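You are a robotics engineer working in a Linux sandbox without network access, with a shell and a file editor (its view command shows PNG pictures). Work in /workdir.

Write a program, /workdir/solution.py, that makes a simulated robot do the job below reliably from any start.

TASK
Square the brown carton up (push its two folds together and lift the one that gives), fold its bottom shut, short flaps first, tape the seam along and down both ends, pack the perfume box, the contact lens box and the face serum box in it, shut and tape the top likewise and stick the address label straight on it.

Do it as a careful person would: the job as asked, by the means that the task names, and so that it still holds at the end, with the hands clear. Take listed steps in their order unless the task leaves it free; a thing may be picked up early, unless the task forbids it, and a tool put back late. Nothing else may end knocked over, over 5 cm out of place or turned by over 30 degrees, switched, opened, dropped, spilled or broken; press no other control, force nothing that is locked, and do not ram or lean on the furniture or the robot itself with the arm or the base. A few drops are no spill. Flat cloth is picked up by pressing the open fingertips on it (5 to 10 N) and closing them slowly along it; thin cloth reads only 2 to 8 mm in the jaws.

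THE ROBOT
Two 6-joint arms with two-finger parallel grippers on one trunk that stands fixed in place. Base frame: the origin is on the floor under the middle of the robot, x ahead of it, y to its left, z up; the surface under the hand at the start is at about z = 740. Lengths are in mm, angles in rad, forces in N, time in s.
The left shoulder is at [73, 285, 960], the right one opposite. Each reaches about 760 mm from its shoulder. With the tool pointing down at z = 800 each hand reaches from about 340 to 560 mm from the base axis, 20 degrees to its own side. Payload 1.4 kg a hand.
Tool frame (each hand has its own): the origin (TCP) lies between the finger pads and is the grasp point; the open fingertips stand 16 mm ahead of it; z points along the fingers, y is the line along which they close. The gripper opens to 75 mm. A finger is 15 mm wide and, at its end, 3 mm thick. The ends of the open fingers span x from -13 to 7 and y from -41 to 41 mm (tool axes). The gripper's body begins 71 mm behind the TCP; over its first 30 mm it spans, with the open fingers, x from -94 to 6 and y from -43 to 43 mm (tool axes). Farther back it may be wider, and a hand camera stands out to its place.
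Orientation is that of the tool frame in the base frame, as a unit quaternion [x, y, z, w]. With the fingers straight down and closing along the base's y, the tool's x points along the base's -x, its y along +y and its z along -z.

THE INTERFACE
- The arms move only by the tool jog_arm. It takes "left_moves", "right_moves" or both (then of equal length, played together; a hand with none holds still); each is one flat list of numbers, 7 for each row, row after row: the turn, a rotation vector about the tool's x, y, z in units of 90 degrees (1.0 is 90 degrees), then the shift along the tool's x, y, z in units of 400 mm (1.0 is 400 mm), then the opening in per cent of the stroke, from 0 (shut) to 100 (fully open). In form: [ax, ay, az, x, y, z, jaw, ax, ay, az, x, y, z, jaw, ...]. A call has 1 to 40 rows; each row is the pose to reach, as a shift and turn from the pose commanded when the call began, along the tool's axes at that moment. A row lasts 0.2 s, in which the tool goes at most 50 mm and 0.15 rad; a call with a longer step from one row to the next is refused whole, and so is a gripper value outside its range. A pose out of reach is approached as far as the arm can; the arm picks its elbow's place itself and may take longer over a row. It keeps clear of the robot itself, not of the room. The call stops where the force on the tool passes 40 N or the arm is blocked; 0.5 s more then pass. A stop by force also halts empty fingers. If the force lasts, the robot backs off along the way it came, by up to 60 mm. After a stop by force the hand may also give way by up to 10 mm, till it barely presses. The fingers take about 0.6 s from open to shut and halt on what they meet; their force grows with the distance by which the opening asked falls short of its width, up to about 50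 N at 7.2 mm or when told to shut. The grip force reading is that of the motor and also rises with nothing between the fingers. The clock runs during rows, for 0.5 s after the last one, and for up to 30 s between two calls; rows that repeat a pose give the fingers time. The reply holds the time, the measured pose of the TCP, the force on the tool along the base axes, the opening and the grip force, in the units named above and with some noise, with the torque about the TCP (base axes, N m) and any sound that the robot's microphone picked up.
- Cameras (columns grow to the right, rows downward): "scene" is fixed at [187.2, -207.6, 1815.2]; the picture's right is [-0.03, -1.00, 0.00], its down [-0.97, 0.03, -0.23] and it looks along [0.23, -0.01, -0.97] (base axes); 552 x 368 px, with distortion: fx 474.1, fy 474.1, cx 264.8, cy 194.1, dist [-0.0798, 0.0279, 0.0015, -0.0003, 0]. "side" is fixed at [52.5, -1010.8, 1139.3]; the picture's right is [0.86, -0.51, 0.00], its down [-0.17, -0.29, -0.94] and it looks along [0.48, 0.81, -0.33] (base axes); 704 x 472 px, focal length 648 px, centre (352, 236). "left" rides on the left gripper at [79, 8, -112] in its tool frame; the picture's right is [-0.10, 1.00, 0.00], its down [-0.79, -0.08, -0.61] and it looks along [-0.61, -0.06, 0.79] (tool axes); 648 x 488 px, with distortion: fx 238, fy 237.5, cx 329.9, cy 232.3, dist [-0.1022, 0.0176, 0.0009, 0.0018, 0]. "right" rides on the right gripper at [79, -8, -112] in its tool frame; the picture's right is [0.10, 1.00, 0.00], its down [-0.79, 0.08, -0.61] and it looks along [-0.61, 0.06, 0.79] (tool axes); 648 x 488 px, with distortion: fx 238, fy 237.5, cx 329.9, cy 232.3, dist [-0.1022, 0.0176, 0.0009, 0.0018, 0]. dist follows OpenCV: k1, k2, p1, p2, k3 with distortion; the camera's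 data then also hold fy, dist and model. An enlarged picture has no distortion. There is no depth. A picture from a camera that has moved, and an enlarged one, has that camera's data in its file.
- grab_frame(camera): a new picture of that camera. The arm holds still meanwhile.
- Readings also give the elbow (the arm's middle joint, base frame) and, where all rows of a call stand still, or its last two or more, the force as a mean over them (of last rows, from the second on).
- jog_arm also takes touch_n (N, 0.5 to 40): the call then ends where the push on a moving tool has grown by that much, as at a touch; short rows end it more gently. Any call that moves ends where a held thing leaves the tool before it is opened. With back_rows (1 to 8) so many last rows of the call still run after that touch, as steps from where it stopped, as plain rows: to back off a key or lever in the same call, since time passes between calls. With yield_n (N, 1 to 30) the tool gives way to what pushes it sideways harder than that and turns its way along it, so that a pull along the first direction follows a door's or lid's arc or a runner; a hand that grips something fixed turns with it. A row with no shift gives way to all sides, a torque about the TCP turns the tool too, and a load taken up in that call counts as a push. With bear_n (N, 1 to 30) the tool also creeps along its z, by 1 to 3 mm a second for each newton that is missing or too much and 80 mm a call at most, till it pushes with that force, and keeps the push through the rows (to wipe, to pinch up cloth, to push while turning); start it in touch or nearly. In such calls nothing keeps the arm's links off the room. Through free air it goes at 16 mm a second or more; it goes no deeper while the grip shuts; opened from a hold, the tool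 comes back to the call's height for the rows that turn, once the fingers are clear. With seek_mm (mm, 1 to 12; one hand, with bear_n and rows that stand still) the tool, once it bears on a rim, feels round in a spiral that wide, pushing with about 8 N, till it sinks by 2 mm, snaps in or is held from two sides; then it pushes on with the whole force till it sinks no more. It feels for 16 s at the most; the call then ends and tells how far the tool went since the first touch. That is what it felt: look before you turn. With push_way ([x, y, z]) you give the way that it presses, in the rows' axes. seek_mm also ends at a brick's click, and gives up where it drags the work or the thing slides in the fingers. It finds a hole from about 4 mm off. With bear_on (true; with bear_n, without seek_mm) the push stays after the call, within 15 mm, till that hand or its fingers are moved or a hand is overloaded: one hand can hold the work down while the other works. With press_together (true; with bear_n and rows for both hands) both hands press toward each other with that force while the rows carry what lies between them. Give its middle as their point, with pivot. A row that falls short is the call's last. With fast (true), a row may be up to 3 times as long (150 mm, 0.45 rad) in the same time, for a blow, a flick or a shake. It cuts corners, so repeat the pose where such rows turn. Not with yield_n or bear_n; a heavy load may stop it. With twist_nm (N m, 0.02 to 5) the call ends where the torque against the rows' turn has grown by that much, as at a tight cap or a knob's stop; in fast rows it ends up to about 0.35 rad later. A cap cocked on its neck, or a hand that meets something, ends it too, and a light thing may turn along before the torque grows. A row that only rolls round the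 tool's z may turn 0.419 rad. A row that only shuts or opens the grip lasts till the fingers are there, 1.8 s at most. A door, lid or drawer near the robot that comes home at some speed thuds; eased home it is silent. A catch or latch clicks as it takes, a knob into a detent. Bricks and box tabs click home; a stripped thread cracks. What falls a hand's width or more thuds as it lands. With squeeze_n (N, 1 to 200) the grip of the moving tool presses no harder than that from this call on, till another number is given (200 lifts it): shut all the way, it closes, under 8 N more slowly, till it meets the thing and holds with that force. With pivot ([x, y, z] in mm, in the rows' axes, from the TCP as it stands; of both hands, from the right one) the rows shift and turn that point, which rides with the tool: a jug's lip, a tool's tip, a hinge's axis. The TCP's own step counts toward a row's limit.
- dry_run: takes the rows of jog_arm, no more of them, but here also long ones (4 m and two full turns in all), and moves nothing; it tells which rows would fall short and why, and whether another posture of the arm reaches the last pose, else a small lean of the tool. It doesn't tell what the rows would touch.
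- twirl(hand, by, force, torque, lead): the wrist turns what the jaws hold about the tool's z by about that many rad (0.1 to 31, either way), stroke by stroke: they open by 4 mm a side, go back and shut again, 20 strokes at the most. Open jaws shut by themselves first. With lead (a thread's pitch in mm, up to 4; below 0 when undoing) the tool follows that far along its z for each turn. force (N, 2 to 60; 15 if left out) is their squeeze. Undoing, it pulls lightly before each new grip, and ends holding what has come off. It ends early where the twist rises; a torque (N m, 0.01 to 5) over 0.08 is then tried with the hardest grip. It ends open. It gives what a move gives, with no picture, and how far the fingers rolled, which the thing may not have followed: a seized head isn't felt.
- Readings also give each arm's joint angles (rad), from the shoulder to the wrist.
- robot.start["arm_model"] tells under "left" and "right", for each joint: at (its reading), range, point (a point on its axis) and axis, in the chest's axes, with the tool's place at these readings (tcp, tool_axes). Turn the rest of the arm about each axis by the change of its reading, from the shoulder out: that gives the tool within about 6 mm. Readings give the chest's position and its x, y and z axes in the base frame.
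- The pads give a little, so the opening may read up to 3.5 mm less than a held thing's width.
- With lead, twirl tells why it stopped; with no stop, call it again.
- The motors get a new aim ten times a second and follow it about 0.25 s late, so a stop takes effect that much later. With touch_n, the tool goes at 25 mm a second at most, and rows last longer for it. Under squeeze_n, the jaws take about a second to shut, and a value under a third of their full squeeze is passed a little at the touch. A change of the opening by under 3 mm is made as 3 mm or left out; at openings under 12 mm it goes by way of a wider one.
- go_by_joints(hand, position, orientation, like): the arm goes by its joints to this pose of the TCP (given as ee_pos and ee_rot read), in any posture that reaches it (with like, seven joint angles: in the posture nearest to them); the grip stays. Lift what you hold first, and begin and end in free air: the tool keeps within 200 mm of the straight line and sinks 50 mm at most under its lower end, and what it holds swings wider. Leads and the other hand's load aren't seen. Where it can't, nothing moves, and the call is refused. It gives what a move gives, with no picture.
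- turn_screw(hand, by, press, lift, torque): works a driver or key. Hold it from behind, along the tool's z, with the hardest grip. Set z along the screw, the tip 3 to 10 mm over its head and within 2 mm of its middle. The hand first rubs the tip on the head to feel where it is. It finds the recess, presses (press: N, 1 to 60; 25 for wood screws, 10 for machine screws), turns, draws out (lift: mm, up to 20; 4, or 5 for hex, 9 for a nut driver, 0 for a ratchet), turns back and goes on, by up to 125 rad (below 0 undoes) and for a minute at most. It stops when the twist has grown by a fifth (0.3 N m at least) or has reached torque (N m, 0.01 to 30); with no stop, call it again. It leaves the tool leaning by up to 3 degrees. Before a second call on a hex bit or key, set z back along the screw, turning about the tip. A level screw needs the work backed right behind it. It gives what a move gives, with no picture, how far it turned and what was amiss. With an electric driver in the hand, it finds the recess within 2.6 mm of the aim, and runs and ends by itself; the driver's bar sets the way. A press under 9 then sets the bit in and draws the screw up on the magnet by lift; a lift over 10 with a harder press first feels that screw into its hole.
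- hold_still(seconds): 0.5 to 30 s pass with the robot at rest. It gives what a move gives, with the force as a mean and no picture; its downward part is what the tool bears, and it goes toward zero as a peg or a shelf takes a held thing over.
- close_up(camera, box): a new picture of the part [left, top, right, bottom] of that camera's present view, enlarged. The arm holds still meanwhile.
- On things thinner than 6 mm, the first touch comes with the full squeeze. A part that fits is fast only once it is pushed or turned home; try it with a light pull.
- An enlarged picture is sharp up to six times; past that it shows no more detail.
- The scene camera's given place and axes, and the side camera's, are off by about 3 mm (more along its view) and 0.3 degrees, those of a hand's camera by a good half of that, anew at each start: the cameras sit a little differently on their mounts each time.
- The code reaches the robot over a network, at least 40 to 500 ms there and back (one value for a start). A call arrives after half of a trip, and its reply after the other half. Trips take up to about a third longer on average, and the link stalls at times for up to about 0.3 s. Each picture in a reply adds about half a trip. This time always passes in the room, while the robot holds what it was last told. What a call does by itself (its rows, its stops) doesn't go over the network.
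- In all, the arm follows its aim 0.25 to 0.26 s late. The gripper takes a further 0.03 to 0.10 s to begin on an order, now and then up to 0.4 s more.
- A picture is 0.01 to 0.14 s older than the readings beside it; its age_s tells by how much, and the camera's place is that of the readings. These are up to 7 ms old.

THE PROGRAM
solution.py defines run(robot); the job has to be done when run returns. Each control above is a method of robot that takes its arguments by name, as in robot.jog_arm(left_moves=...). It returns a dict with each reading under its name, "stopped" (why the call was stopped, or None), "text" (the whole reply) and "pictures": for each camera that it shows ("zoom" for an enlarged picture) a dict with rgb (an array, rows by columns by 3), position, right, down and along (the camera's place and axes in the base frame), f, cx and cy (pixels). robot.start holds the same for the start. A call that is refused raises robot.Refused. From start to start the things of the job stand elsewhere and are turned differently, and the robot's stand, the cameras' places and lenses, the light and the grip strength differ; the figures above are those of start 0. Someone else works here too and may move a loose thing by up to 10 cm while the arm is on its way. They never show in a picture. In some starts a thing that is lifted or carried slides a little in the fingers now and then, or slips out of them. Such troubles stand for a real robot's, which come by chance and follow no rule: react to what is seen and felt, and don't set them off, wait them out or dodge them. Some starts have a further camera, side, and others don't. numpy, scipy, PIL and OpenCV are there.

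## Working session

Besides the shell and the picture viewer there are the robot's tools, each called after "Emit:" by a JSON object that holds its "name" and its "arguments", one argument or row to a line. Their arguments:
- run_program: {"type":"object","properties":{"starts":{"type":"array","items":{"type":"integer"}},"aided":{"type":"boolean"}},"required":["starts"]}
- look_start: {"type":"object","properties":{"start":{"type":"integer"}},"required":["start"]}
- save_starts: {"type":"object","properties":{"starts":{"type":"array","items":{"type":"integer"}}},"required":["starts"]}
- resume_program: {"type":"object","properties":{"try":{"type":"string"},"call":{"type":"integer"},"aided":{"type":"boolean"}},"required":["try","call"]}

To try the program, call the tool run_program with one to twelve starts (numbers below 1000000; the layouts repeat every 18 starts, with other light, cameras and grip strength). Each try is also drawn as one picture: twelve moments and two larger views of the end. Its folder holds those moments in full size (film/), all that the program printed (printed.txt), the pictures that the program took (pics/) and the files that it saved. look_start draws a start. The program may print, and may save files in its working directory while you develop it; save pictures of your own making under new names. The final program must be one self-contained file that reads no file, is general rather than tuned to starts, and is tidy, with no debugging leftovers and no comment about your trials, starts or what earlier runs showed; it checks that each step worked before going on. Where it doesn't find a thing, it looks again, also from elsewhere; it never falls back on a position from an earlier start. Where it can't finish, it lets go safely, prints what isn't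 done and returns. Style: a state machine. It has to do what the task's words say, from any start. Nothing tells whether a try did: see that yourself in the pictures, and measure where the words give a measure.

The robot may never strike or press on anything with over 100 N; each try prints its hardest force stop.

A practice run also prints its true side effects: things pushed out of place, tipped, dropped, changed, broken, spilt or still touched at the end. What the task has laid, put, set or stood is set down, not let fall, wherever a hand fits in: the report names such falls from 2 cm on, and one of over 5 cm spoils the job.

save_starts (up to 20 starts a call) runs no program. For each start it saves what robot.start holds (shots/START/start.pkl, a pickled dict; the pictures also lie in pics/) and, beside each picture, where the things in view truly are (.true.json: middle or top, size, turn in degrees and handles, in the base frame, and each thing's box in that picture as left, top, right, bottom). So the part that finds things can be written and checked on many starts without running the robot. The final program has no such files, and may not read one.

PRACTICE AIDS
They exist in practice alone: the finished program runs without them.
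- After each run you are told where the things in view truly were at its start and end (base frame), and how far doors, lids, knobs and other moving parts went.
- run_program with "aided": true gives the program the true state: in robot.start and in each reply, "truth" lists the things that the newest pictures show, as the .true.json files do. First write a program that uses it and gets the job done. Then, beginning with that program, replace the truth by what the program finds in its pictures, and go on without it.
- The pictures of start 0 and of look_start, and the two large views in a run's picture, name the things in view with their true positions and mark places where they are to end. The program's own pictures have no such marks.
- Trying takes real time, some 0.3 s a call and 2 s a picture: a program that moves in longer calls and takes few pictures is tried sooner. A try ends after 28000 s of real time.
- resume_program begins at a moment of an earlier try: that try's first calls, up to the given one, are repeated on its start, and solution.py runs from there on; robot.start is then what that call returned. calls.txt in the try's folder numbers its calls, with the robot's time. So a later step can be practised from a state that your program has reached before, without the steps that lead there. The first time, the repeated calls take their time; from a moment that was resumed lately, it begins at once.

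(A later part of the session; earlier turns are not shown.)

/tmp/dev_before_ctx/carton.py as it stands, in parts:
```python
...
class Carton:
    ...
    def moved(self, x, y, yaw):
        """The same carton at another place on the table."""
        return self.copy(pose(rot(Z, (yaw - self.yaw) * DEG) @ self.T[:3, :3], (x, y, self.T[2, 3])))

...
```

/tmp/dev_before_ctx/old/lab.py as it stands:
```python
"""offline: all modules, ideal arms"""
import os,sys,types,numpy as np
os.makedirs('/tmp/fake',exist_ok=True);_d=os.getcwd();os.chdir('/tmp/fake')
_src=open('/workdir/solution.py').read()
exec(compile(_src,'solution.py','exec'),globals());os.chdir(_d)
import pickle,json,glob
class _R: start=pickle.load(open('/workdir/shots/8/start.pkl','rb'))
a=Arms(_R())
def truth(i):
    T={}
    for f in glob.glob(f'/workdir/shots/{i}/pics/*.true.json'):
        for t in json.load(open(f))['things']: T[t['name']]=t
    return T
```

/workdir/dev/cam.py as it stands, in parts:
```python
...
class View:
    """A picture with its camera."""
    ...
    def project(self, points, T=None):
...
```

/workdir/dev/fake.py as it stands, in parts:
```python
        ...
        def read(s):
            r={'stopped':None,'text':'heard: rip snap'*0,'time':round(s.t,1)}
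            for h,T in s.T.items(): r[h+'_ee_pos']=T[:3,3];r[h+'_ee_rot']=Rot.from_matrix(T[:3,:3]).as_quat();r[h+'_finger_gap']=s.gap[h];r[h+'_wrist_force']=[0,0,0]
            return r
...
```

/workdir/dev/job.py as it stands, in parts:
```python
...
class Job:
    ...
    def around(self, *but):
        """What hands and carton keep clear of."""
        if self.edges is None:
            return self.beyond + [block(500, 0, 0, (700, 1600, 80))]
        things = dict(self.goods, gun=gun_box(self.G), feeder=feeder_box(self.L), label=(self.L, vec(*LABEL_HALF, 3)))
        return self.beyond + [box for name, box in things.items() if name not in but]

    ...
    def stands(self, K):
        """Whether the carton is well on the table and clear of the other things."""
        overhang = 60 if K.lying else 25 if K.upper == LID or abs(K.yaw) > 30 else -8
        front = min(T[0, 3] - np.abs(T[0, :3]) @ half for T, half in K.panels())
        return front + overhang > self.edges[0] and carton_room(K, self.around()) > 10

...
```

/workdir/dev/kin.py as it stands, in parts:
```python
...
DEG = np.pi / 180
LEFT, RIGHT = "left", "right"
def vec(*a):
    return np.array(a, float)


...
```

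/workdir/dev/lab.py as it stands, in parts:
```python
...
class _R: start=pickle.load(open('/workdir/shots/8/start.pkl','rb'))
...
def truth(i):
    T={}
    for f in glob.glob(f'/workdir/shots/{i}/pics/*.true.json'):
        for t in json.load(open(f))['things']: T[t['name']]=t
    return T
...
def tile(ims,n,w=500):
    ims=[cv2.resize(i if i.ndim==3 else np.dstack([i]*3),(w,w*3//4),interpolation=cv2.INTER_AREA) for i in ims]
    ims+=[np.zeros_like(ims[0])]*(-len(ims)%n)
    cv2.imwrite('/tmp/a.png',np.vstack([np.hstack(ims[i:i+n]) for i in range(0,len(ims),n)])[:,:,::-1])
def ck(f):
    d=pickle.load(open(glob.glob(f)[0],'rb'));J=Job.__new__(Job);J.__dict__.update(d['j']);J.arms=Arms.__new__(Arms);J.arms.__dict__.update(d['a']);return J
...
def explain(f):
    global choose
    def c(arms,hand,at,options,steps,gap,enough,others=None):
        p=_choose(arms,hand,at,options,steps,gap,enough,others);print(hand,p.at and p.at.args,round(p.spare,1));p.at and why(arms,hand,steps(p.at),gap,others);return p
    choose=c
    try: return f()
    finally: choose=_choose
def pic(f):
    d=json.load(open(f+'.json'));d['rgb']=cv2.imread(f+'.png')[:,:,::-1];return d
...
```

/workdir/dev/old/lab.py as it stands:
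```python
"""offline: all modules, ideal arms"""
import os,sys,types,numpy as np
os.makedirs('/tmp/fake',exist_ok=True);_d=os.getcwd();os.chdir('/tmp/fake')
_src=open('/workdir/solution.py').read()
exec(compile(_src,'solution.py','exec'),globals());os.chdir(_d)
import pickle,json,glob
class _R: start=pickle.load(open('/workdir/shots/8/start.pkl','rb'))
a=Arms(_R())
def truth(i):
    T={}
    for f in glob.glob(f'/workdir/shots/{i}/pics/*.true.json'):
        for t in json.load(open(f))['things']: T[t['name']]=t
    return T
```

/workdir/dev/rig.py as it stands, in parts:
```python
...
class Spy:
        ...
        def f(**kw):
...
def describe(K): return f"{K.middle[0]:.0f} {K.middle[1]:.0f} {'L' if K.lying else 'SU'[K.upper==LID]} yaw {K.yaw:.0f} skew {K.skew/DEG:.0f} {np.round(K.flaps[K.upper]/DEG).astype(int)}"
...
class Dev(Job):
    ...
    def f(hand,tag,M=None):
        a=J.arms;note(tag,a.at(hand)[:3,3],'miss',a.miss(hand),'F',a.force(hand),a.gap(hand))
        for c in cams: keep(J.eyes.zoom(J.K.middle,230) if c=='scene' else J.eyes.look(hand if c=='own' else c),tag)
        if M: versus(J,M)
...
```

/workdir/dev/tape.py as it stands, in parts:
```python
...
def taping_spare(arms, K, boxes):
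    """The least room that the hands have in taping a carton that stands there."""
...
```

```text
start 72: the program ran to its end; ended at 2246 s after 1136 calls; force stops 1, the hardest at 50 N; side effects: lp label on the floor; picture: runs/086_start72/film.png
truly, at the start (base frame, mm): brown carton middle [452.0, -280.0, 742.0], turned -75.0 degrees; perfume box middle [316.0, 31.0, 758.0], turned -53.0 degrees; brown carton inside top [409.0, -292.0, 818.0], turned -75.0 degrees; contact lens box middle [225.0, -164.0, 753.0], turned 95.0 degrees; face serum box middle [253.0, 154.0, 757.0], turned -68.0 degrees; address label middle [507.0, -85.0, 815.0], turned -71.0 degrees; brown carton left bottom flap middle [362.0, -273.0, 748.0], turned to 0.0 degrees (shut 90.0, open 0.0); brown carton front bottom flap middle [366.0, -303.0, 742.0], turned to 0.1 degrees (shut 90.0, open 0.0); brown carton left wall middle [444.0, -251.0, 748.0], turned to 2.0 degrees (shut 90.0, open 0.0); brown carton back bottom flap middle [405.0, -448.0, 751.0], turned to 0.0 degrees (shut 90.0, open 0.0); brown carton right bottom flap middle [417.0, -476.0, 744.0], turned to -0.0 degrees (shut 90.0, open 0.0); brown carton back wall middle [491.0, -425.0, 751.0], turned to 178.0 degrees (shut 90.0, open 0.0); brown carton left top flap middle [526.0, -229.0, 748.0], turned to 0.0 degrees (shut 90.0, open 0.0); brown carton front top flap middle [538.0, -257.0, 742.0], turned to 0.0 degrees (shut 90.0, open 0.0); brown carton back top flap middle [577.0, -402.0, 751.0], turned to -0.1 degrees (shut 90.0, open 0.0); label feeder middle [539.0, -74.0, 777.0], turned -71.0 degrees
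truly, at the end (base frame, mm): brown carton middle [427.0, 17.0, 792.0], turned -86.0 degrees; perfume box middle [358.0, -1.0, 765.0], turned 97.0 degrees; brown carton inside top [351.0, 12.0, 748.0], turned -86.0 degrees; contact lens box middle [302.0, -10.0, 760.0], turned 93.0 degrees; face serum box middle [409.0, 5.0, 764.0], turned 94.0 degrees; address label middle [66.0, -689.0, 0.0], turned -47.0 degrees; folded pyjama top middle [370.0, 847.0, 771.0], turned -89.0 degrees; folded pyjama top middle [361.0, 850.0, 750.0], turned -91.0 degrees; red tape gun middle [503.0, -608.0, 769.0], turned 23.0 degrees
truly, parts that move: brown carton left bottom flap turns from 90 (shut) to 0 (open) degrees: 0 at the start, 0 to 135.9 on the way, 89.7 at the end; brown carton front bottom flap turns from 90 (shut) to 0 (open) degrees: 0.1 at the start, -25 to 90.3 on the way, 90 at the end; brown carton left wall turns from 90 (shut) to 0 (open) degrees: 2 at the start, 2 to 135 on the way, 89 at the end; brown carton back bottom flap turns from 90 (shut) to 0 (open) degrees: 0 at the start, -31.1 to 90.3 on the way, 90 at the end; brown carton right bottom flap turns from 90 (shut) to 0 (open) degrees: -0 at the start, -0 to 149 on the way, 89.7 at the end; brown carton back wall turns from 90 (shut) to 0 (open) degrees: 178 at the start, 45 to 178 on the way, 91 at the end; brown carton left top flap turns from 90 (shut) to 0 (open) degrees: 0 at the start, -1.4 to 139.2 on the way, 90 at the end; brown carton front top flap turns from 90 (shut) to 0 (open) degrees: 0 at the start, -27.9 to 90.3 on the way, 90.3 at the end
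tape: the tape gun isn't where it was
tape: the tape gun isn't where it was
tape: the carton has been moved
peel_label: stopped in row 1 (right hand): the force on the tool passed its limit at 50 N (the readings are from after the stop)
peel_label: I can't find the address label
peel_label: I can't find the address label
peel_label: I can't find the address label
peel_label: I can't find the address label
peel_label: I didn't manage to peel the label off

start 75: the program ran to its end; ended at 1859 s after 944 calls; force stops 0; side effects: none; picture: runs/086_start75/film.png
truly, at the start (base frame, mm): brown carton middle [489.0, -87.0, 742.0], turned -63.0 degrees; perfume box middle [468.0, 170.0, 758.0], turned 47.0 degrees; brown carton inside top [449.0, -108.0, 818.0], turned -63.0 degrees; contact lens box middle [400.0, 319.0, 753.0], turned -66.0 degrees; face serum box middle [590.0, 282.0, 757.0], turned 6.0 degrees; address label middle [602.0, 121.0, 815.0], turned -67.0 degrees; brown carton left bottom flap middle [400.0, -100.0, 748.0], turned to 0.0 degrees (shut 90.0, open 0.0); brown carton front bottom flap middle [410.0, -128.0, 742.0], turned to 0.0 degrees (shut 90.0, open 0.0); brown carton left wall middle [475.0, -61.0, 748.0], turned to 2.0 degrees (shut 90.0, open 0.0); brown carton back bottom flap middle [479.0, -261.0, 751.0], turned to 0.0 degrees (shut 90.0, open 0.0); brown carton left top flap middle [550.0, -22.0, 748.0], turned to 0.0 degrees (shut 90.0, open 0.0); label feeder middle [632.0, 134.0, 777.0], turned -67.0 degrees; brown carton front top flap middle [568.0, -47.0, 742.0], turned to 0.0 degrees (shut 90.0, open 0.0); brown carton right bottom flap middle [496.0, -286.0, 744.0], turned to -0.0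 degrees (shut 90.0, open 0.0); brown carton back wall middle [558.0, -220.0, 751.0], turned to 178.0 degrees (shut 90.0, open 0.0); brown carton right wall middle [572.0, -247.0, 744.0], turned to 2.0 degrees (shut 90.0, open 0.0)
truly, at the end (base frame, mm): brown carton middle [492.0, -85.0, 792.0], turned -48.0 degrees; perfume box middle [446.0, -142.0, 765.0], turned -46.0 degrees; brown carton inside top [435.0, -137.0, 748.0], turned -48.0 degrees; contact lens box middle [400.0, -176.0, 760.0], turned 133.0 degrees; face serum box middle [475.0, -103.0, 764.0], turned 132.0 degrees; address label middle [408.0, -162.0, 845.0], turned -139.0 degrees
truly, parts that move: brown carton left bottom flap turns from 90 (shut) to 0 (open) degrees: 0 at the start, 0 to 140.8 on the way, 89.7 at the end; brown carton front bottom flap turns from 90 (shut) to 0 (open) degrees: 0 at the start, -25.5 to 90.3 on the way, 90 at the end; brown carton left wall turns from 90 (shut) to 0 (open) degrees: 2 at the start, 2 to 135 on the way, 90 at the end; brown carton back bottom flap turns from 90 (shut) to 0 (open) degrees: 0 at the start, -19.9 to 90.3 on the way, 90 at the end; brown carton left top flap turns from 90 (shut) to 0 (open) degrees: 0 at the start, -1.5 to 141.2 on the way, 89.9 at the end; brown carton front top flap turns from 90 (shut) to 0 (open) degrees: 0 at the start, -28.3 to 90.3 on the way, 90.2 at the end; brown carton right bottom flap turns from 90 (shut) to 0 (open) degrees: -0 at the start, -0 to 146.8 on the way, 89.7 at the end; brown carton back wall turns from 90 (shut) to 0 (open) degrees: 178 at the start, 45 to 178 on the way, 90 at the end
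pack: the hand has met a flap

start 77: the program ran to its end; ended at 1950 s after 950 calls; force stops 0; side effects: none; picture: runs/086_start77/film.png
truly, at the start (base frame, mm): brown carton middle [482.0, -193.0, 742.0], turned -110.0 degrees; perfume box middle [390.0, 8.0, 758.0], turned -28.0 degrees; brown carton inside top [440.0, -177.0, 818.0], turned -110.0 degrees; contact lens box middle [523.0, 156.0, 753.0], turned 92.0 degrees; face serum box middle [328.0, 189.0, 757.0], turned -17.0 degrees; address label middle [508.0, 10.0, 815.0], turned -90.0 degrees; brown carton front bottom flap middle [398.0, -162.0, 742.0], turned to 0.0 degrees (shut 90.0, open 0.0); brown carton left bottom flap middle [412.0, -135.0, 748.0], turned to 0.0 degrees (shut 90.0, open 0.0); brown carton back bottom flap middle [347.0, -303.0, 751.0], turned to 0.0 degrees (shut 90.0, open 0.0); brown carton right bottom flap middle [340.0, -333.0, 744.0], turned to -0.0 degrees (shut 90.0, open 0.0); brown carton left wall middle [492.0, -164.0, 748.0], turned to 2.0 degrees (shut 90.0, open 0.0); brown carton back wall middle [430.0, -333.0, 751.0], turned to 178.0 degrees (shut 90.0, open 0.0); brown carton right wall middle [420.0, -362.0, 744.0], turned to 2.0 degrees (shut 90.0, open 0.0); brown carton left top flap middle [572.0, -193.0, 748.0], turned to 0.0 degrees (shut 90.0, open 0.0); label feeder middle [541.0, 10.0, 777.0], turned -90.0 degrees; brown carton front top flap middle [565.0, -223.0, 742.0], turned to 0.0 degrees (shut 90.0, open 0.0)
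truly, at the end (base frame, mm): brown carton middle [454.0, -223.0, 792.0], turned -62.0 degrees; perfume box middle [391.0, -258.0, 765.0], turned 117.0 degrees; brown carton inside top [386.0, -259.0, 748.0], turned -62.0 degrees; contact lens box middle [347.0, -296.0, 760.0], turned 118.0 degrees; face serum box middle [443.0, -242.0, 764.0], turned 118.0 degrees; address label middle [361.0, -288.0, 845.0], turned -151.0 degrees; brown carton back wall middle [321.0, -299.0, 792.0], turned to 92.0 degrees (shut 90.0, open 0.0); brown carton back top flap middle [354.0, -281.0, 843.0], turned to 90.2 degrees (shut 90.0, open 0.0); brown carton right top flap middle [418.0, -322.0, 839.0], turned to 89.9 degrees (shut 90.0, open 0.0); brown carton right wall middle [437.0, -355.0, 792.0], turned to 88.0 degrees (shut 90.0, open 0.0); brown carton back bottom flap middle [354.0, -281.0, 742.0], turned to 90.0 degrees (shut 90.0, open 0.0); red tape gun middle [532.0, -565.0, 769.0], turned 34.0 degrees; brown carton right bottom flap middle [418.0, -322.0, 745.0], turned to 89.7 degrees (shut 90.0, open 0.0)
truly, parts that move: brown carton front bottom flap turns from 90 (shut) to 0 (open) degrees: 0 at the start, -22.9 to 90.3 on the way, 90 at the end; brown carton left bottom flap turns from 90 (shut) to 0 (open) degrees: 0 at the start, 0 to 140.2 on the way, 89.7 at the end; brown carton back bottom flap turns from 90 (shut) to 0 (open) degrees: 0 at the start, -30.3 to 90.3 on the way, 90 at the end; brown carton right bottom flap turns from 90 (shut) to 0 (open) degrees: -0 at the start, -0 to 147.9 on the way, 89.7 at the end; brown carton left wall turns from 90 (shut) to 0 (open) degrees: 2 at the start, 2 to 135 on the way, 88 at the end; brown carton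 back wall turns from 90 (shut) to 0 (open) degrees: 178 at the start, 45 to 178 on the way, 92 at the end; brown carton right wall turns from 90 (shut) to 0 (open) degrees: 2 at the start, 2 to 135 on the way, 88 at the end; brown carton left top flap turns from 90 (shut) to 0 (open) degrees: 0 at the start, -1.3 to 142.2 on the way, 89.9 at the end
clear_table: stopped in row 7 (left hand): the held thing left the tool
pack: stopped in row 7 (left hand): the held thing left the tool

start 81: the program ran to its end; ended at 2111 s after 1081 calls; force stops 0; side effects: none; picture: runs/086_start81/film.png
truly, at the start (base frame, mm): brown carton middle [379.0, -207.0, 742.0], turned -80.0 degrees; perfume box middle [392.0, 32.0, 758.0], turned -9.0 degrees; brown carton inside top [335.0, -214.0, 818.0], turned -80.0 degrees; contact lens box middle [308.0, 148.0, 753.0], turned 18.0 degrees; face serum box middle [498.0, 141.0, 757.0], turned -77.0 degrees; address label middle [508.0, -18.0, 815.0], turned -83.0 degrees; brown carton left bottom flap middle [290.0, -192.0, 748.0], turned to 0.0 degrees (shut 90.0, open 0.0); brown carton front bottom flap middle [292.0, -222.0, 742.0], turned to 0.0 degrees (shut 90.0, open 0.0); brown carton left wall middle [374.0, -177.0, 748.0], turned to 2.0 degrees (shut 90.0, open 0.0); brown carton left top flap middle [458.0, -162.0, 748.0], turned to 0.0 degrees (shut 90.0, open 0.0); brown carton back bottom flap middle [317.0, -370.0, 751.0], turned to 0.0 degrees (shut 90.0, open 0.0); brown carton front top flap middle [467.0, -191.0, 742.0], turned to 0.0 degrees (shut 90.0, open 0.0); brown carton back wall middle [405.0, -354.0, 751.0], turned to 178.0 degrees (shut 90.0, open 0.0); brown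 carton right bottom flap middle [327.0, -398.0, 744.0], turned to -0.0 degrees (shut 90.0, open 0.0); brown carton right wall middle [410.0, -384.0, 744.0], turned to 2.0 degrees (shut 90.0, open 0.0); brown carton back top flap middle [493.0, -339.0, 751.0], turned to 0.0 degrees (shut 90.0, open 0.0)
truly, at the end (base frame, mm): brown carton middle [452.0, -237.0, 792.0], turned -77.0 degrees; perfume box middle [384.0, -261.0, 765.0], turned 104.0 degrees; brown carton inside top [377.0, -254.0, 748.0], turned -77.0 degrees; contact lens box middle [327.0, -273.0, 760.0], turned 103.0 degrees; face serum box middle [435.0, -246.0, 764.0], turned -77.0 degrees; address label middle [339.0, -273.0, 845.0], turned -167.0 degrees; brown carton right wall middle [402.0, -359.0, 792.0], turned to 89.3 degrees (shut 90.0, open 0.0); brown carton right top flap middle [393.0, -322.0, 839.0], turned to 89.9 degrees (shut 90.0, open 0.0); red tape gun middle [479.0, -607.0, 769.0], turned -8.0 degrees; brown carton back wall middle [303.0, -274.0, 792.0], turned to 90.7 degrees (shut 90.0, open 0.0); brown carton back top flap middle [340.0, -265.0, 843.0], turned to 90.2 degrees (shut 90.0, open 0.0); brown carton right bottom flap middle [393.0, -322.0, 745.0], turned to 89.7 degrees (shut 90.0, open 0.0); folded pyjama top middle [420.0, 897.0, 771.0], turned -89.0 degrees; brown carton back bottom flap middle [340.0, -265.0, 742.0], turned to 90.0 degrees (shut 90.0, open 0.0)
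truly, parts that move: brown carton left bottom flap turns from 90 (shut) to 0 (open) degrees: 0 at the start, 0 to 139 on the way, 89.7 at the end; brown carton front bottom flap turns from 90 (shut) to 0 (open) degrees: 0 at the start, -24.1 to 90.3 on the way, 90 at the end; brown carton left wall turns from 90 (shut) to 0 (open) degrees: 2 at the start, 2 to 135 on the way, 89.3 at the end; brown carton left top flap turns from 90 (shut) to 0 (open) degrees: 0 at the start, -0.6 to 140.7 on the way, 89.9 at the end; brown carton back bottom flap turns from 90 (shut) to 0 (open) degrees: 0 at the start, -23.7 to 90.3 on the way, 90 at the end; brown carton front top flap turns from 90 (shut) to 0 (open) degrees: 0 at the start, -20.4 to 90.3 on the way, 90.2 at the end; brown carton back wall turns from 90 (shut) to 0 (open) degrees: 178 at the start, 45 to 178 on the way, 90.7 at the end; brown carton right bottom flap turns from 90 (shut) to 0 (open) degrees: -0 at the start, -0 to 146.5 on the way, 89.7 at the end
tape: the carton didn't get to its place

start 89: the program ran to its end; ended at 544 s after 541 calls; force stops 0; side effects: none; picture: runs/086_start89/film.png
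truly, at the start (base frame, mm): brown carton middle [449.0, -274.0, 742.0], turned -55.0 degrees; perfume box middle [331.0, -109.0, 758.0], turned 164.0 degrees; brown carton inside top [412.0, -299.0, 818.0], turned -55.0 degrees; contact lens box middle [344.0, 150.0, 753.0], turned 179.0 degrees; face serum box middle [427.0, -47.0, 757.0], turned 95.0 degrees; address label middle [533.0, -17.0, 815.0], turned -108.0 degrees; brown carton left bottom flap middle [362.0, -298.0, 748.0], turned to 0.0 degrees (shut 90.0, open 0.0); brown carton front bottom flap middle [376.0, -325.0, 742.0], turned to 0.1 degrees (shut 90.0, open 0.0); brown carton left wall middle [432.0, -249.0, 748.0], turned to 2.0 degrees (shut 90.0, open 0.0); brown carton back bottom flap middle [462.0, -448.0, 751.0], turned to 0.0 degrees (shut 90.0, open 0.0); brown carton back wall middle [535.0, -397.0, 751.0], turned to 178.0 degrees (shut 90.0, open 0.0); brown carton right bottom flap middle [482.0, -470.0, 744.0], turned to -0.0 degrees (shut 90.0, open 0.0); brown carton left top flap middle [502.0, -201.0, 748.0], turned to 0.0 degrees (shut 90.0, open 0.0); brown carton front top flap middle [522.0, -223.0, 742.0], turned to 0.0 degrees (shut 90.0, open 0.0); brown carton back top flap middle [608.0, -347.0, 751.0], turned to -0.1 degrees (shut 90.0, open 0.0); label feeder middle [565.0, -28.0, 777.0], turned -108.0 degrees
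truly, at the end (base frame, mm): brown carton middle [449.0, -274.0, 742.0], turned -55.0 degrees; perfume box middle [481.0, 161.0, 758.0], turned 95.0 degrees; brown carton inside top [412.0, -299.0, 818.0], turned -55.0 degrees; contact lens box middle [344.0, 150.0, 753.0], turned 179.0 degrees; face serum box middle [323.0, 221.0, 757.0], turned -178.0 degrees; address label middle [533.0, -17.0, 815.0], turned -108.0 degrees; red tape gun middle [476.0, -696.0, 769.0], turned 12.0 degrees; brown carton back bottom flap middle [462.0, -448.0, 751.0], turned to 0.0 degrees (shut 90.0, open 0.0); brown carton right bottom flap middle [482.0, -470.0, 744.0], turned to -0.0 degrees (shut 90.0, open 0.0); brown carton front bottom flap middle [376.0, -325.0, 742.0], turned to 0.1 degrees (shut 90.0, open 0.0); brown carton left bottom flap middle [362.0, -298.0, 748.0], turned to 0.0 degrees (shut 90.0, open 0.0)
truly, parts that move: brown carton left bottom flap turns from 90 (shut) to 0 (open) degrees: 0 at the start, 0 to 0 on the way, 0 at the end; brown carton front bottom flap turns from 90 (shut) to 0 (open) degrees: 0.1 at the start, 0.1 to 0.1 on the way, 0.1 at the end; brown carton left wall turns from 90 (shut) to 0 (open) degrees: 2 at the start, 2 to 2 on the way, 2 at the end; brown carton back bottom flap turns from 90 (shut) to 0 (open) degrees: 0 at the start, 0 to 0 on the way, 0 at the end; brown carton back wall turns from 90 (shut) to 0 (open) degrees: 178 at the start, 178 to 178 on the way, 178 at the end; brown carton right bottom flap turns from 90 (shut) to 0 (open) degrees: -0 at the start, -0 to -0 on the way, -0 at the end; brown carton left top flap turns from 90 (shut) to 0 (open) degrees: 0 at the start, 0 to 0 on the way, 0 at the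 end; brown carton front top flap turns from 90 (shut) to 0 (open) degrees: 0 at the start, 0 to 0 on the way, 0 at the end
clear_table: the perfume box isn't where it was
clear_table: the left hand can't reach that far
clear_table: the tape gun isn't where it was
clear_table: the tape gun isn't where it was
clear_table: the tape gun isn't where it was
clear_table: the tape gun isn't where it was
clear_table: the tape gun isn't where it was
clear_table: the tape gun isn't where it was
clear_table: the tape gun isn't where it was
clear_table: the tape gun isn't where it was
clear_table: the tape gun isn't where it was
clear_table: the tape gun isn't where it was
clear_table: the tape gun isn't where it was
clear_table: the tape gun isn't where it was
clear_table: the tape gun isn't where it was
clear_table: the tape gun isn't where it was
clear_table: the tape gun isn't where it was
clear_table: the tape gun isn't where it was
clear_table: the tape gun isn't where it was
clear_table: the tape gun isn't where it was
clear_table: the tape gun isn't where it was
clear_table: the tape gun isn't where it was
```

```bash
cd /workdir
echo 47; grep "good contact\|!!" runs/086_start47/log.txt | head -7 | cut -c1-150
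echo 89; grep "good \|gun\|aside\|!!" runs/086_start89/log.txt | grep -v TROUBLE | head -22 | cut -c1-150
echo 69; grep " gun\|!!" runs/086_start69/log.txt | grep -v TROUBLE | head -20 | cut -c1-150
echo 72; grep " gun\|!!" runs/086_start72/log.txt | grep -v TROUBLE | head -16 | cut -c1-170
```

```text
47
  . good contact lens box [-4.7  2.3] [48. 22. 13.] 0.48 0.9 0.71
  . good contact lens box [-2.2 -0.5] [48. 22. 13.] 0.46 0.74 0.77
  . good contact lens box [-1.7  3.6] [48. 22. 13.] 0.26 0.1 0.07
!! pack the contact lens box isn't where it was ['put_aside', 'take', 'pick'] 506
  . good contact lens box [-5.   1.9] [48. 22. 13.] 0.47 0.9 0.71
  . good contact lens box [-1.9  2.2] [48. 22. 13.] 0.35 0.79 0.76
  . good contact lens box [-2.4 -0.3] [48. 22. 13.] 0.24 0.07 0.06
89
  . aside face serum box left [10  0  1  0] [330. 215.] 4
  . good face serum box [ 2.7 -4.1] [46. 17. 17.] 0.82 1.0 0.99
  . good face serum box [ 0.6 -0.2] [46. 17. 17.] 0.99 1.0 1.0
  . good face serum box [0.5 0. ] [46. 17. 17.] 0.85 1.0 1.0
  . aside perfume box left [10  0  1  0] [495. 170.] 4
  . good perfume box [  1.4 -14.1] [44. 23. 18.] 0.0 0.15 0.0
!! clear_table the perfume box isn't where it was ['put_aside', 'take', 'pick'] 79
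  . aside perfume box right [10  0  1  0] [495. 260.] -12.1
  . aside perfume box left [10  0  1  9] [495. 170.] 4
  . good perfume box [ 4.5 -0.4] [44. 23. 18.] 0.5 1.0 1.0
  . good perfume box [0.6 1.2] [44. 23. 18.] 0.62 1.0 1.0
  . good perfume box [ 0.4 -0.7] [44. 23. 18.] 0.52 1.0 1.0
!! clear_table the left hand can't reach that far ['put_aside', 'set_down', 'set_aside', 'shift', 'move', 'follow', 'play'] 113
  . gun goal 0.0 [-50.   0.] 3.7
  . gun [ 482.4 -693.9] 0.56
  . gun [ 477.2 -694.8] 0.28
!! clear_table the tape gun isn't where it was ['ready_gun', 'shove', 'shove_gun', 'grasp_gun'] 136
  . gun goal 0.0 [-50.   0.] 3.6
  . gun [ 484.1 -693.5] 0.51
  . gun [ 477.5 -694.2] 0.27
!! clear_table the tape gun isn't where it was ['ready_gun', 'shove', 'shove_gun', 'grasp_gun'] 157
  . gun goal 0.0 [-50.   0.] 3.7
69
  . gun goal 18.0 [0. 0.] 6
  . gun [ 407.  -514.2] 0.66
  . gun [ 409.  -512.9] 0.65
  . gun [ 398.9 -515.3] 0.85
  . gun [ 398.4 -516.3] 0.61
!! check_tape stopped in row 25 (right hand): the held thing left the tool ['return_gun', 'put_gun', 'travel', 'follow', 'play'] 415
!! pack stopped in row 7 (left hand): the held thing left the tool ['put_aside', 'take', 'pick', 'move', 'follow', 'play'] 524
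!! pack stopped in row 6 (left hand): the held thing left the tool ['take', 'pick', 'move', 'follow', 'play'] 603
  . gun [ 502.5 -503.3] 0.38
  . gun [ 501.7 -503.5] 0.31
!! tape the tape gun isn't where it was ['ready_gun', 'shove', 'shove_gun', 'grasp_gun'] 857
  . gun [ 502.5 -503.6] 0.38
  . gun [ 501.5 -504.1] 0.32
!! tape the tape gun isn't where it was ['ready_gun', 'shove', 'shove_gun', 'grasp_gun'] 871
  . gun [ 502.4 -503.4] 0.37
  . gun [ 501.7 -503.9] 0.32
!! tape the tape gun isn't where it was ['ready_gun', 'shove', 'shove_gun', 'grasp_gun'] 885
  . gun [ 502.7 -503.4] 0.38
  . gun [ 502. -504.] 0.32
!! tape the tape gun isn't where it was ['ready_gun', 'shove', 'shove_gun', 'grasp_gun'] 899
72
  . gun goal 10.0 [  0. -25.] 6
  . gun [ 452.8 -604.7] 0.67
  . gun [ 457.4 -603.4] 0.54
  . gun [ 426.8 -631.1] 0.68
  . gun [ 425.  -631.3] 0.43
  . gun [ 428.  -631.3] 0.45
  . gun [ 426.4 -631.2] 0.34
!! tape the tape gun isn't where it was ['take_gun', 'grasp_gun'] 839
  . gun [ 428.  -631.3] 0.66
  . gun [ 426.7 -631.3] 0.34
!! tape the tape gun isn't where it was ['take_gun', 'grasp_gun'] 855
  . gun [ 428.  -631.1] 0.66
  . gun [ 426.7 -630.6] 0.39
!! tape the carton has been moved ['lay', 'travel', 'guard'] 886
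  . gun [ 503.8 -593.7] 0.72
  . gun [ 503.3 -593.2] 0.43
```

```bash
cd /workdir && cat >> dev/lab.py <<'E'
def picsat(run,n,k=1,cam=None):
    """the last k pictures (of a camera) taken up to call n"""
    calls=[l.split() for l in open(run+'/calls.txt') if l[0].isdigit()]
    m=sum(1 for c in calls if int(c[0])<=n and c[-1] in('grab_frame','close_up'))
    fs=[f[:-4] for f in sorted(glob.glob(run+'/pics/*.png'),key=lambda f:int(f.split('/')[-1].split('_')[0])) if not f.split('/')[-1].startswith('000')]
    return [f for f in fs[:m] if cam is None or f.endswith(cam)][-k:]
E
cat > /tmp/t.py <<'E'
exec(open('/workdir/dev/lab.py').read())
R='/workdir/runs/086_start'
fs=picsat(R+'47',506,1,'left')+picsat(R+'89',79,1,'left')+picsat(R+'89',136,2,'right')+picsat(R+'69',857,1,'right')+picsat(R+'72',839,1,'right')
print([f[-12:] for f in fs]);tile([pic(f)['rgb'] for f in fs],3,400)
E
python3 /tmp/t.py
```

```text
['ics/555_left', 'ics/095_left', 'cs/154_right', 'cs/157_right', 'cs/912_right', 'cs/896_right']
```

View /tmp/a.png

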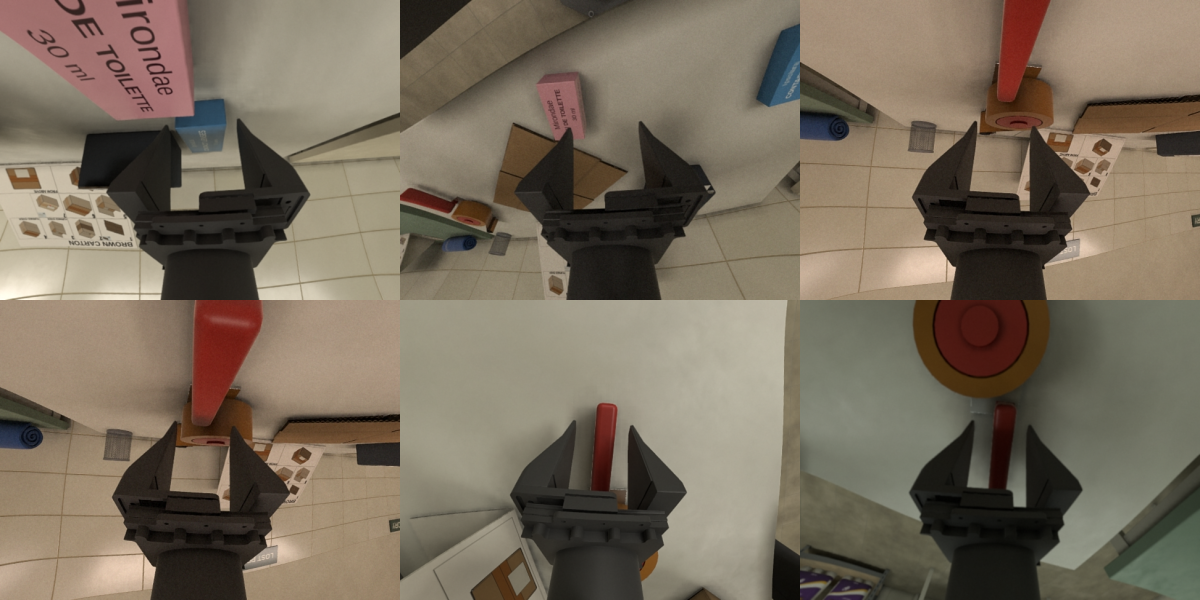

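```bash
cd /workdir && echo 66; sed -n '/^fold_longs/,$p' runs/086_start66/log.txt | grep -v "true\|long \|pinch\|carry\|TROUBLE" | tail -42 | cut -c1-150; echo 81;  grep -B32 "!! tape" runs/086_start81/log.txt | grep "seen\|place\|!!" | cut -c1-120; cat dev/label.py
```

```text
66
tape n=401 t=762 cpu=57
  . place 425 -140 S yaw 38 skew 90 [55 90 55 90] -20.2
  . seen 428 -140 S yaw 39 skew 90 [81 90 80 90] 0.85
  . seen 425 -141 S yaw 39 skew 90 [82 90 77 90] 0.85
  . seen 425 -140 S yaw 39 skew 90 [81 90 80 90] 0.84
  . seen 426 -140 S yaw 39 skew 90 [81 90 80 90] 0.84
  . seen 425 -140 S yaw 39 skew 90 [81 90 78 90] 0.84
  . seen 426 -141 S yaw 39 skew 90 [81 90 83 90] 0.85
tape n=495 t=966 cpu=78
  . place 425 -140 S yaw 38 skew 90 [55 90 55 90] -20.2
  . seen 425 -140 S yaw 39 skew 90 [80 90 80 90] 0.85
  . seen 425 -141 S yaw 39 skew 90 [82 90 76 90] 0.84
  . seen 424 -141 S yaw 38 skew 90 [82 90 76 90] 0.85
  . gun [ 517.9 -577.6] 0.84
  . gun [ 516.7 -579.3] 0.61
  . grip [ 0.  -0.5  0.   0.5 -0.6  1.5]
!! tape no room for the right hand there ['lay', 'travel', 'route'] 564
  . seen 425 -141 S yaw 38 skew 90 [82 90 82 90] 0.85
tape n=586 t=1137 cpu=91
  . place 425 -140 S yaw 38 skew 90 [55 90 55 90] -20.2
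  . gun [ 519.2 -579.1] 0.84
  . gun [ 517.5 -580.7] 0.56
  . grip [ 0.  -0.2  0.   0.2 -0.4  1.9]
!! tape no room for the right hand there ['lay', 'travel', 'route'] 605
  . seen 425 -141 S yaw 38 skew 90 [83 90 81 90] 0.85
tape n=628 t=1204 cpu=98
  . place 425 -140 S yaw 38 skew 90 [55 90 55 90] -20.2
  . gun [ 520.8 -580.1] 0.64
  . gun [ 519.2 -581.8] 0.61
  . grip [ 0.  -0.5  0.   0.1 -0.2  1.6]
!! tape no room for the right hand there ['lay', 'travel', 'route'] 649
  . seen 425 -141 S yaw 38 skew 90 [83 90 81 90] 0.85
tape n=672 t=1271 cpu=104
  . place 425 -140 S yaw 38 skew 90 [55 90 55 90] -20.2
  . gun [ 522.1 -581.6] 0.8
  . gun [ 520.9 -583.5] 0.57
  . grip [ 0.  -0.2  0.   0.3 -0.3  1.9]
!! tape no room for the right hand there ['lay', 'travel', 'route'] 693
  . seen 425 -142 S yaw 38 skew 90 [89 90 88 90] 0.84
tape n=716 t=1338 cpu=111
!! tape I didn't manage to tape the bottom ['attempt'] 716
END 1340.8 taping the bottom, packing the face serum box, packing the contact lens box, packing the perfume box, taping the top, the label, putting th
81
  . seen 364 -198 S yaw 39 skew 89 [43 87 42 87] 0.93
  . seen 364 -198 S yaw 38 skew 89 [43 87 43 87] 0.93
  . seen 365 -198 S yaw 39 skew 89 [42 87 44 87] 0.92
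  . seen 364 -198 S yaw 39 skew 89 [42 87 44 87] 0.93
!! tape the carton didn't get to its place ['bring', 'carry_to'] 388

# ---------------------------------------------------------------- the address label

BITE, DABS = 14.0, (40, 10, -18, -42)
# The pinch's way down, as (back, height), on which the drooping end touches first and then stays.
LAYING = ((-27, 90), (-27, 62), (-17, 48), (-9, 34), (-4, 20), (-2, 10), (-2, 5))
HANGING_LABEL = np.array([(x, 0, z, 22) for x in (-15, 15) for z in (35, 60, 85)], float)


def pinching_label(L, pitch, flip, back=0, up=0):
    """The fingers over and under the label's end, pointing down by pitch."""
    R = frame(L[:3, 0] * np.cos(pitch * DEG) - Z * np.sin(pitch * DEG), flip * L[:3, 1])
    return placed(R, apply(L, (BITE - LABEL_HALF[0] - back, 0, up)))


def label_place(K, hand):
    """Where the label belongs: along the seam, on the near flap, its pinched end toward the hand."""
    return pose(frame(Z, -SIDE[hand] * K.left), K.middle - 36 * K.far + HALF[1] * Z)


def smoothing_posture(arms, L, hand, K, boxes, others, span):
    """Fingertips on the label; at(x, height)."""
    own = SIDE[hand] * K.left

    def at(option, x, up=0):
        lean, pitch, flip = option
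        R = rot(K.left, -pitch * DEG) @ leaning(own, lean, flip * own)
        return placed(R, apply(L, (x, 0, up)), (5 if flip > 0 else -8, 0, 16))

    return choose(arms, hand, at, choices((35, 25, 45, 15), (0,), (1, -1)),
                  lambda at: [(at(x, up), boxes, []) for x in span for up in (30, 0)], 40, 12, others)


def label_posture(arms, L, K, hand, boxes):
    """The pinch that peels the label off its feeder and lays it on the carton; at(label, back, height)."""
    P = label_place(K, hand)

    def at(option, label, back=0, up=0):
        return pinching_label(label, *option, back, up)

    def steps(at):
        return ([(at(L, *stop), boxes + K.panels(), [feeder_box(L)]) for stop in ((45, 0), (0, 0), (0, 120))]
                + [(at(P, *stop), boxes + [feeder_box(L)], K.panels()) for stop in (LAYING[0], LAYING[-1], (40, 10))])

    return choose(arms, hand, at, choices((30, 38, 22), (1, -1)), steps, 26, 6)


def labelling_spare(arms, L, K, hand, boxes):
    pinch, P = label_posture(arms, L, K, hand, boxes), label_place(K, hand)
    if pinch.spare < -10:
        return pinch.spare
    others = arms.balls(hand, pinch.at(P, *LAYING[-1]), 0)
    return min(pinch.spare - 1, smoothing_posture(arms, P, OTHER[hand], K, boxes + [feeder_box(L)], others, DABS[:2]).spare - 4,
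               smoothing_posture(arms, P, OTHER[hand], K, boxes + [feeder_box(L)], None, DABS[2:]).spare - 4)


def peel(arms, eyes, hand, at, L, boxes):
    """Pinches the label's free end and lifts it off its feeder."""
    arms.grip(hand, 26, squeeze_n=200)
    arms.travel(hand, at(L, 45), boxes, keep=12)
    for back in (25, 8):
        arms.move(hand, at(L, back), speed=40)
        seen = guess_label(eyes.look("scene"))
        note("label still", seen is not None and apart(seen, L))
        if seen is not None and apart(seen, L)[0] > 20:
            raise Trouble("the label isn't where it was")
    arms.settle({hand: at(L, 8)})
    arms.shift(hand, 8 * L[:3, 0], speed=40)
    arms.grip(hand, 0)
    note("label", arms.gap(hand))
    arms.move(hand, at(L, 0, 45), speed=30)
    arms.move(hand, at(L, 0, 120), speed=60)
    view = eyes.look(hand)
    keep(view, "held"); note("feeder bare", shows(view, view.grey < 0.42, face(L, -10, 44, -22, 22, 0)))
    if shows(view, view.grey < 0.42, face(L, -10, 44, -22, 22, 0))[0] < 0.5 and arms.gap(hand) < 0.15:
        raise Trouble("the label has stayed on its feeder")
    arms.load[hand] = HANGING_LABEL


def lay_label(arms, hand, at, K, boxes):
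    """Lays the pinched label down; the other hand presses it on, before and after the pinch lets go."""
    P, other, around = label_place(K, hand), OTHER[hand], boxes + K.panels()
    way = [at(P, *stop) for stop in LAYING]
    arms.travel(hand, way[0], around, keep=20)
    arms.settle({hand: way[0]})
    arms.load[hand], trim = None, arms.aim(hand) @ inv(way[0])
    arms.move(hand, *[trim @ T for T in way[1:]], speed=30)

    def dab(on, x, stay=False):
        arms.move(other, on(x, 12), on(x, 1), speed=40)
        touch_down(arms, {other: on(x)}, 7)
        if not stay:
            arms.move(other, on(x, 1), on(x, 12), speed=40)

    on = need(smoothing_posture(arms, P, other, K, boxes, arms.balls(hand), DABS[:2]), "press the label on")
    arms.grip(other, 36)
    arms.travel(other, on(DABS[0], 30), around, keep=12, guarded=False)
    dab(on, DABS[0])
    dab(on, DABS[1], stay=True)
    arms.shift(hand, 4 * Z, jaws={hand: 16})
    arms.rest()
    arms.shift(hand, -40 * P[:3, 0], speed=30)
    arms.shift(hand, 50 * Z)
    arms.travel(hand, PARK[hand], around, guarded=False)
    arms.move(other, on(DABS[1], 1), on(DABS[1], 30), speed=40)
    on = need(smoothing_posture(arms, P, other, K, boxes, None, DABS[2:]), "press the label on")
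    arms.travel(other, on(DABS[2], 30), around, keep=12, guarded=False)
    for x in DABS[2:]:
        dab(on, x)
    arms.move(other, on(DABS[-1], 40))


def label_slant(view, K, hand):
    """By how many degrees the label on the carton is askew, or None if the picture shows none there."""
    (a, b), P = LABEL_HALF, label_place(K, hand)
    solid = cv2.morphologyEx(view.grey, cv2.MORPH_CLOSE, np.ones((7, 7), np.uint8))
    L, share = fit_label(view, P, solid, ((-a, -b), (a, -b), (a, b), (-a, b), (-a, -b)))
    note("label on", difference(P, L)[3:], share); keep(view, "label")
    return apart(P, L)[1] / DEG if share > 0.4 else None
```

```bash
cd /workdir && grep "aside\|place\|^tape\|!!" runs/086_start66/log.txt | head -14 | cut -c1-150; echo 81; grep -B52 "!! tape" runs/086_start81/log.txt | grep "place" | cut -c1-120; echo 67; sed -n '/^peel_label/,$p' runs/086_start67/log.txt | grep -v "true\|carry\|TROUBLE" | head -8 | cut -c1-150; echo 72; sed -n '/^peel_label/,$p' runs/086_start72/log.txt | grep -v "true\|carry\|TROUBLE" | head -16 | cut -c1-200; ls runs/086_start{66,67,72,81}/{tape,peel,fold_longs}*.ck | sed 's/runs.086_start//' | tr '\n' ' '
```

```text
  . aside contact lens box left [10  0  1  0] [385. 215.] 4
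  . aside perfume box left [10  0  1  0] False -inf
  . aside perfume box right [10  0  1  0] False -inf
  . aside perfume box left [10  0  1  9] False -inf
  . aside perfume box right [10  0  1  9] False -inf
  . aside perfume box left [10  0  1  0] [385. 305.] 4
  . place 380 -183 L yaw 0 skew 2 [0 0 0 0] 8
  . place 420 -100 S yaw 4 skew 93 [0 0 0 0] -0.11
  . place 425 -140 S yaw 38 skew 90 [45 87 44 87] -20.2
!! tape no room to hold the carton down ['lay', 'pin', 'need'] 373
tape n=401 t=762 cpu=57
  . place 425 -140 S yaw 38 skew 90 [55 90 55 90] -20.2
!! tape the carton didn't get to its place ['bring', 'carry_to'] 481
  . TROUBLE tape the carton didn't get to its place
81
  . place 365 -200 S yaw 38 skew 89 [43 87 45 87] -5.0
!! tape the carton didn't get to its place ['bring', 'carry_to'] 388
67
peel_label n=835 t=1626 cpu=98
  . place 380 -150 U yaw 28 skew 90 [90 90 90 90] 5
!! peel_label no room to take the label ['need'] 839
  . seen 361 -138 U yaw 39 skew 90 [90 90 90 90] 0.97
peel_label n=846 t=1642 cpu=100
  . place 380 -150 U yaw 28 skew 90 [90 90 90 90] 5
!! peel_label no room to take the label ['need'] 848
  . seen 361 -138 U yaw 39 skew 90 [90 90 90 90] 0.97
72
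peel_label n=1007 t=1911 cpu=155
  . place 350 20 U yaw 5 skew 90 [90 90 90 90] 5
  . seen 351 19 U yaw 5 skew 90 [90 90 90 90] 0.85
  . label still [3.6 0. ]
  . label still [3.6 0. ]
   TEXT[1039] stopped in row 1 (right hand): the force on the tool passed its limit at 50 N (the readings are from after the stop); the commanded pose is now the measured one
!! peel_label stopped in row 1 (right hand): the force on the tool passed its limit at 50 N (the readings are from after the stop) ['peel', 'grip', 'play'] 1039
  . seen 350 19 U yaw 5 skew 90 [90 90 90 90] 0.84
peel_label n=1044 t=1983 cpu=163
!! peel_label I can't find the address label ['see_label', 'find'] 1061
  . seen 350 19 U yaw 5 skew 90 [90 90 90 90] 0.84
peel_label n=1066 t=2047 cpu=167
!! peel_label I can't find the address label ['see_label', 'find'] 1083
  . seen 350 19 U yaw 5 skew 90 [90 90 90 90] 0.84
peel_label n=1088 t=2112 cpu=172
  .thud
66/fold_longs_292.ck 66/fold_longs_314.ck 66/tape_401.ck 66/tape_495.ck 66/tape_586.ck 66/tape_628.ck 66/tape_672.ck 66/tape_716.ck 67/fold_longs_261.ck 67/fold_longs_283.ck 67/fold_longs_688.ck 67/fold_longs_710.ck 67/peel_label_835.ck 67/peel_label_846.ck 67/peel_label_855.ck 67/peel_label_862.ck 67/peel_label_869.ck 67/peel_label_876.ck 72/fold_longs_332.ck 72/fold_longs_354.ck 72/fold_longs_793.ck 72/fold_longs_815.ck 72/peel_label_1007.ck 72/peel_label_1044.ck 72/peel_label_1066.ck 72/peel_label_1088.ck 72/peel_label_1110.ck 72/peel_label_1132.ck 72/tape_847.ck 72/tape_863.ck 72/tape_899.ck 81/fold_longs_286.ck 81/fold_longs_308.ck 81/fold_longs_836.ck 81/fold_longs_858.ck 81/peel_label_983.ck 81/tape_399.ck ls: cannot access 'runs/086_start66/peel*.ck': No such file or directory
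ls: cannot access 'runs/086_start67/tape*.ck': No such file or directory
```

```bash
cd /workdir && cat > /tmp/t.py <<'E'
exec(open('/workdir/dev/lab.py').read())
R='/workdir/runs/086_start'
J=ck(R+'72/peel_label_1044.ck');print('L',J.L[:3,3],np.arctan2(J.L[1,0],J.L[0,0])/DEG,'fix',(J.arms.fix[RIGHT]/np.r_[[DEG]*6,1,1,1]).round(1),'K',describe(J.K))
for s in (36,40,62,75,77,81):
    J=ck(sorted(glob.glob(R+f'{s}/tidy*.ck'))[0]);T=truth(s%18)['address label'];print(s,(J.L[:2,3]-T['centre'][:2]).round(1),round(np.arctan2(J.L[1,0],J.L[0,0])/DEG-T['yaw']-90,1))
fs=picsat(R+'72',1039,1,'scene')+picsat(R+'72',1010,1,'zoom')+picsat(R+'72',1050,1,'scene')
ims=[pic(f)['rgb'] for f in fs];v=View(pic(fs[0]));c=v.project(vec(490,-90,815)).astype(int);print(c,v.T[:3,3])
for i in (0,2): ims[i]=ims[i][max(c[1]-60,0):c[1]+60,max(c[0]-80,0):c[0]+80]
tile([cv2.resize(i,(400,300),interpolation=cv2.INTER_CUBIC) for i in ims],3,400)
J=ck(R+'66/tape_401.ck');A=J.arms;print(J.edges,(A.fix[LEFT]/np.r_[[DEG]*6,1,1,1]).round(1),(A.fix[RIGHT]/np.r_[[DEG]*6,1,1,1]).round(1),J.beyond[0][0][:2,3]-J.beyond[0][1][:2])
K=J.K;K.flaps[K.upper][::2]=45*DEG
print([(x,J.stands(K.moved(x,-140,43))) for x in (365,385,405,425)])
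explain(lambda:taping_spare(A,K.moved(425,-140,38),J.around('gun')))
E
python3 /tmp/t.py; grep "calibrated" runs/086_start72/log.txt
```

```text
L [507.7 -76.7 815. ] 19.403684748010654 fix [-0.5 -0.5  0.9 -1.4 -2.6  0.1 -1.5  6.2  5.1] K 350 19 U yaw 5 skew 90 [90 90 90 90]
36 [9.2 7.9] 0.4
40 [-4.3 -0.1] -0.1
62 [ 4.8 -3.4] 0.0
75 [ 4.9 -3.1] 0.6
77 [-4.8  0.5] 0.3
81 [ 1.3 -1.9] 0.2
[272 250] [ 526.7  -61.7 1902.2]
[308. 356.] [  0.5   0.1  -0.2  -1.9  -0.4  -0.5 -11.1   9.   -0.5] [-0.8 -0.   0.2  1.5  0.1  0.7 -2.4  6.   2. ] [ 629.4 -480. ]
[(365, np.False_), (385, np.False_), (405, np.False_), (425, np.True_)]
  . calibrated left 3 [0.9 0.7 0.8] 0.0
  . calibrated left 7 [1.1 0.6 0.9 0.9 1.6 1.5 1. ] 0.02
  . calibrated right 7 [0.8 1.5 1.3 1.6 3.6 2.5 2.4] 0.03
```

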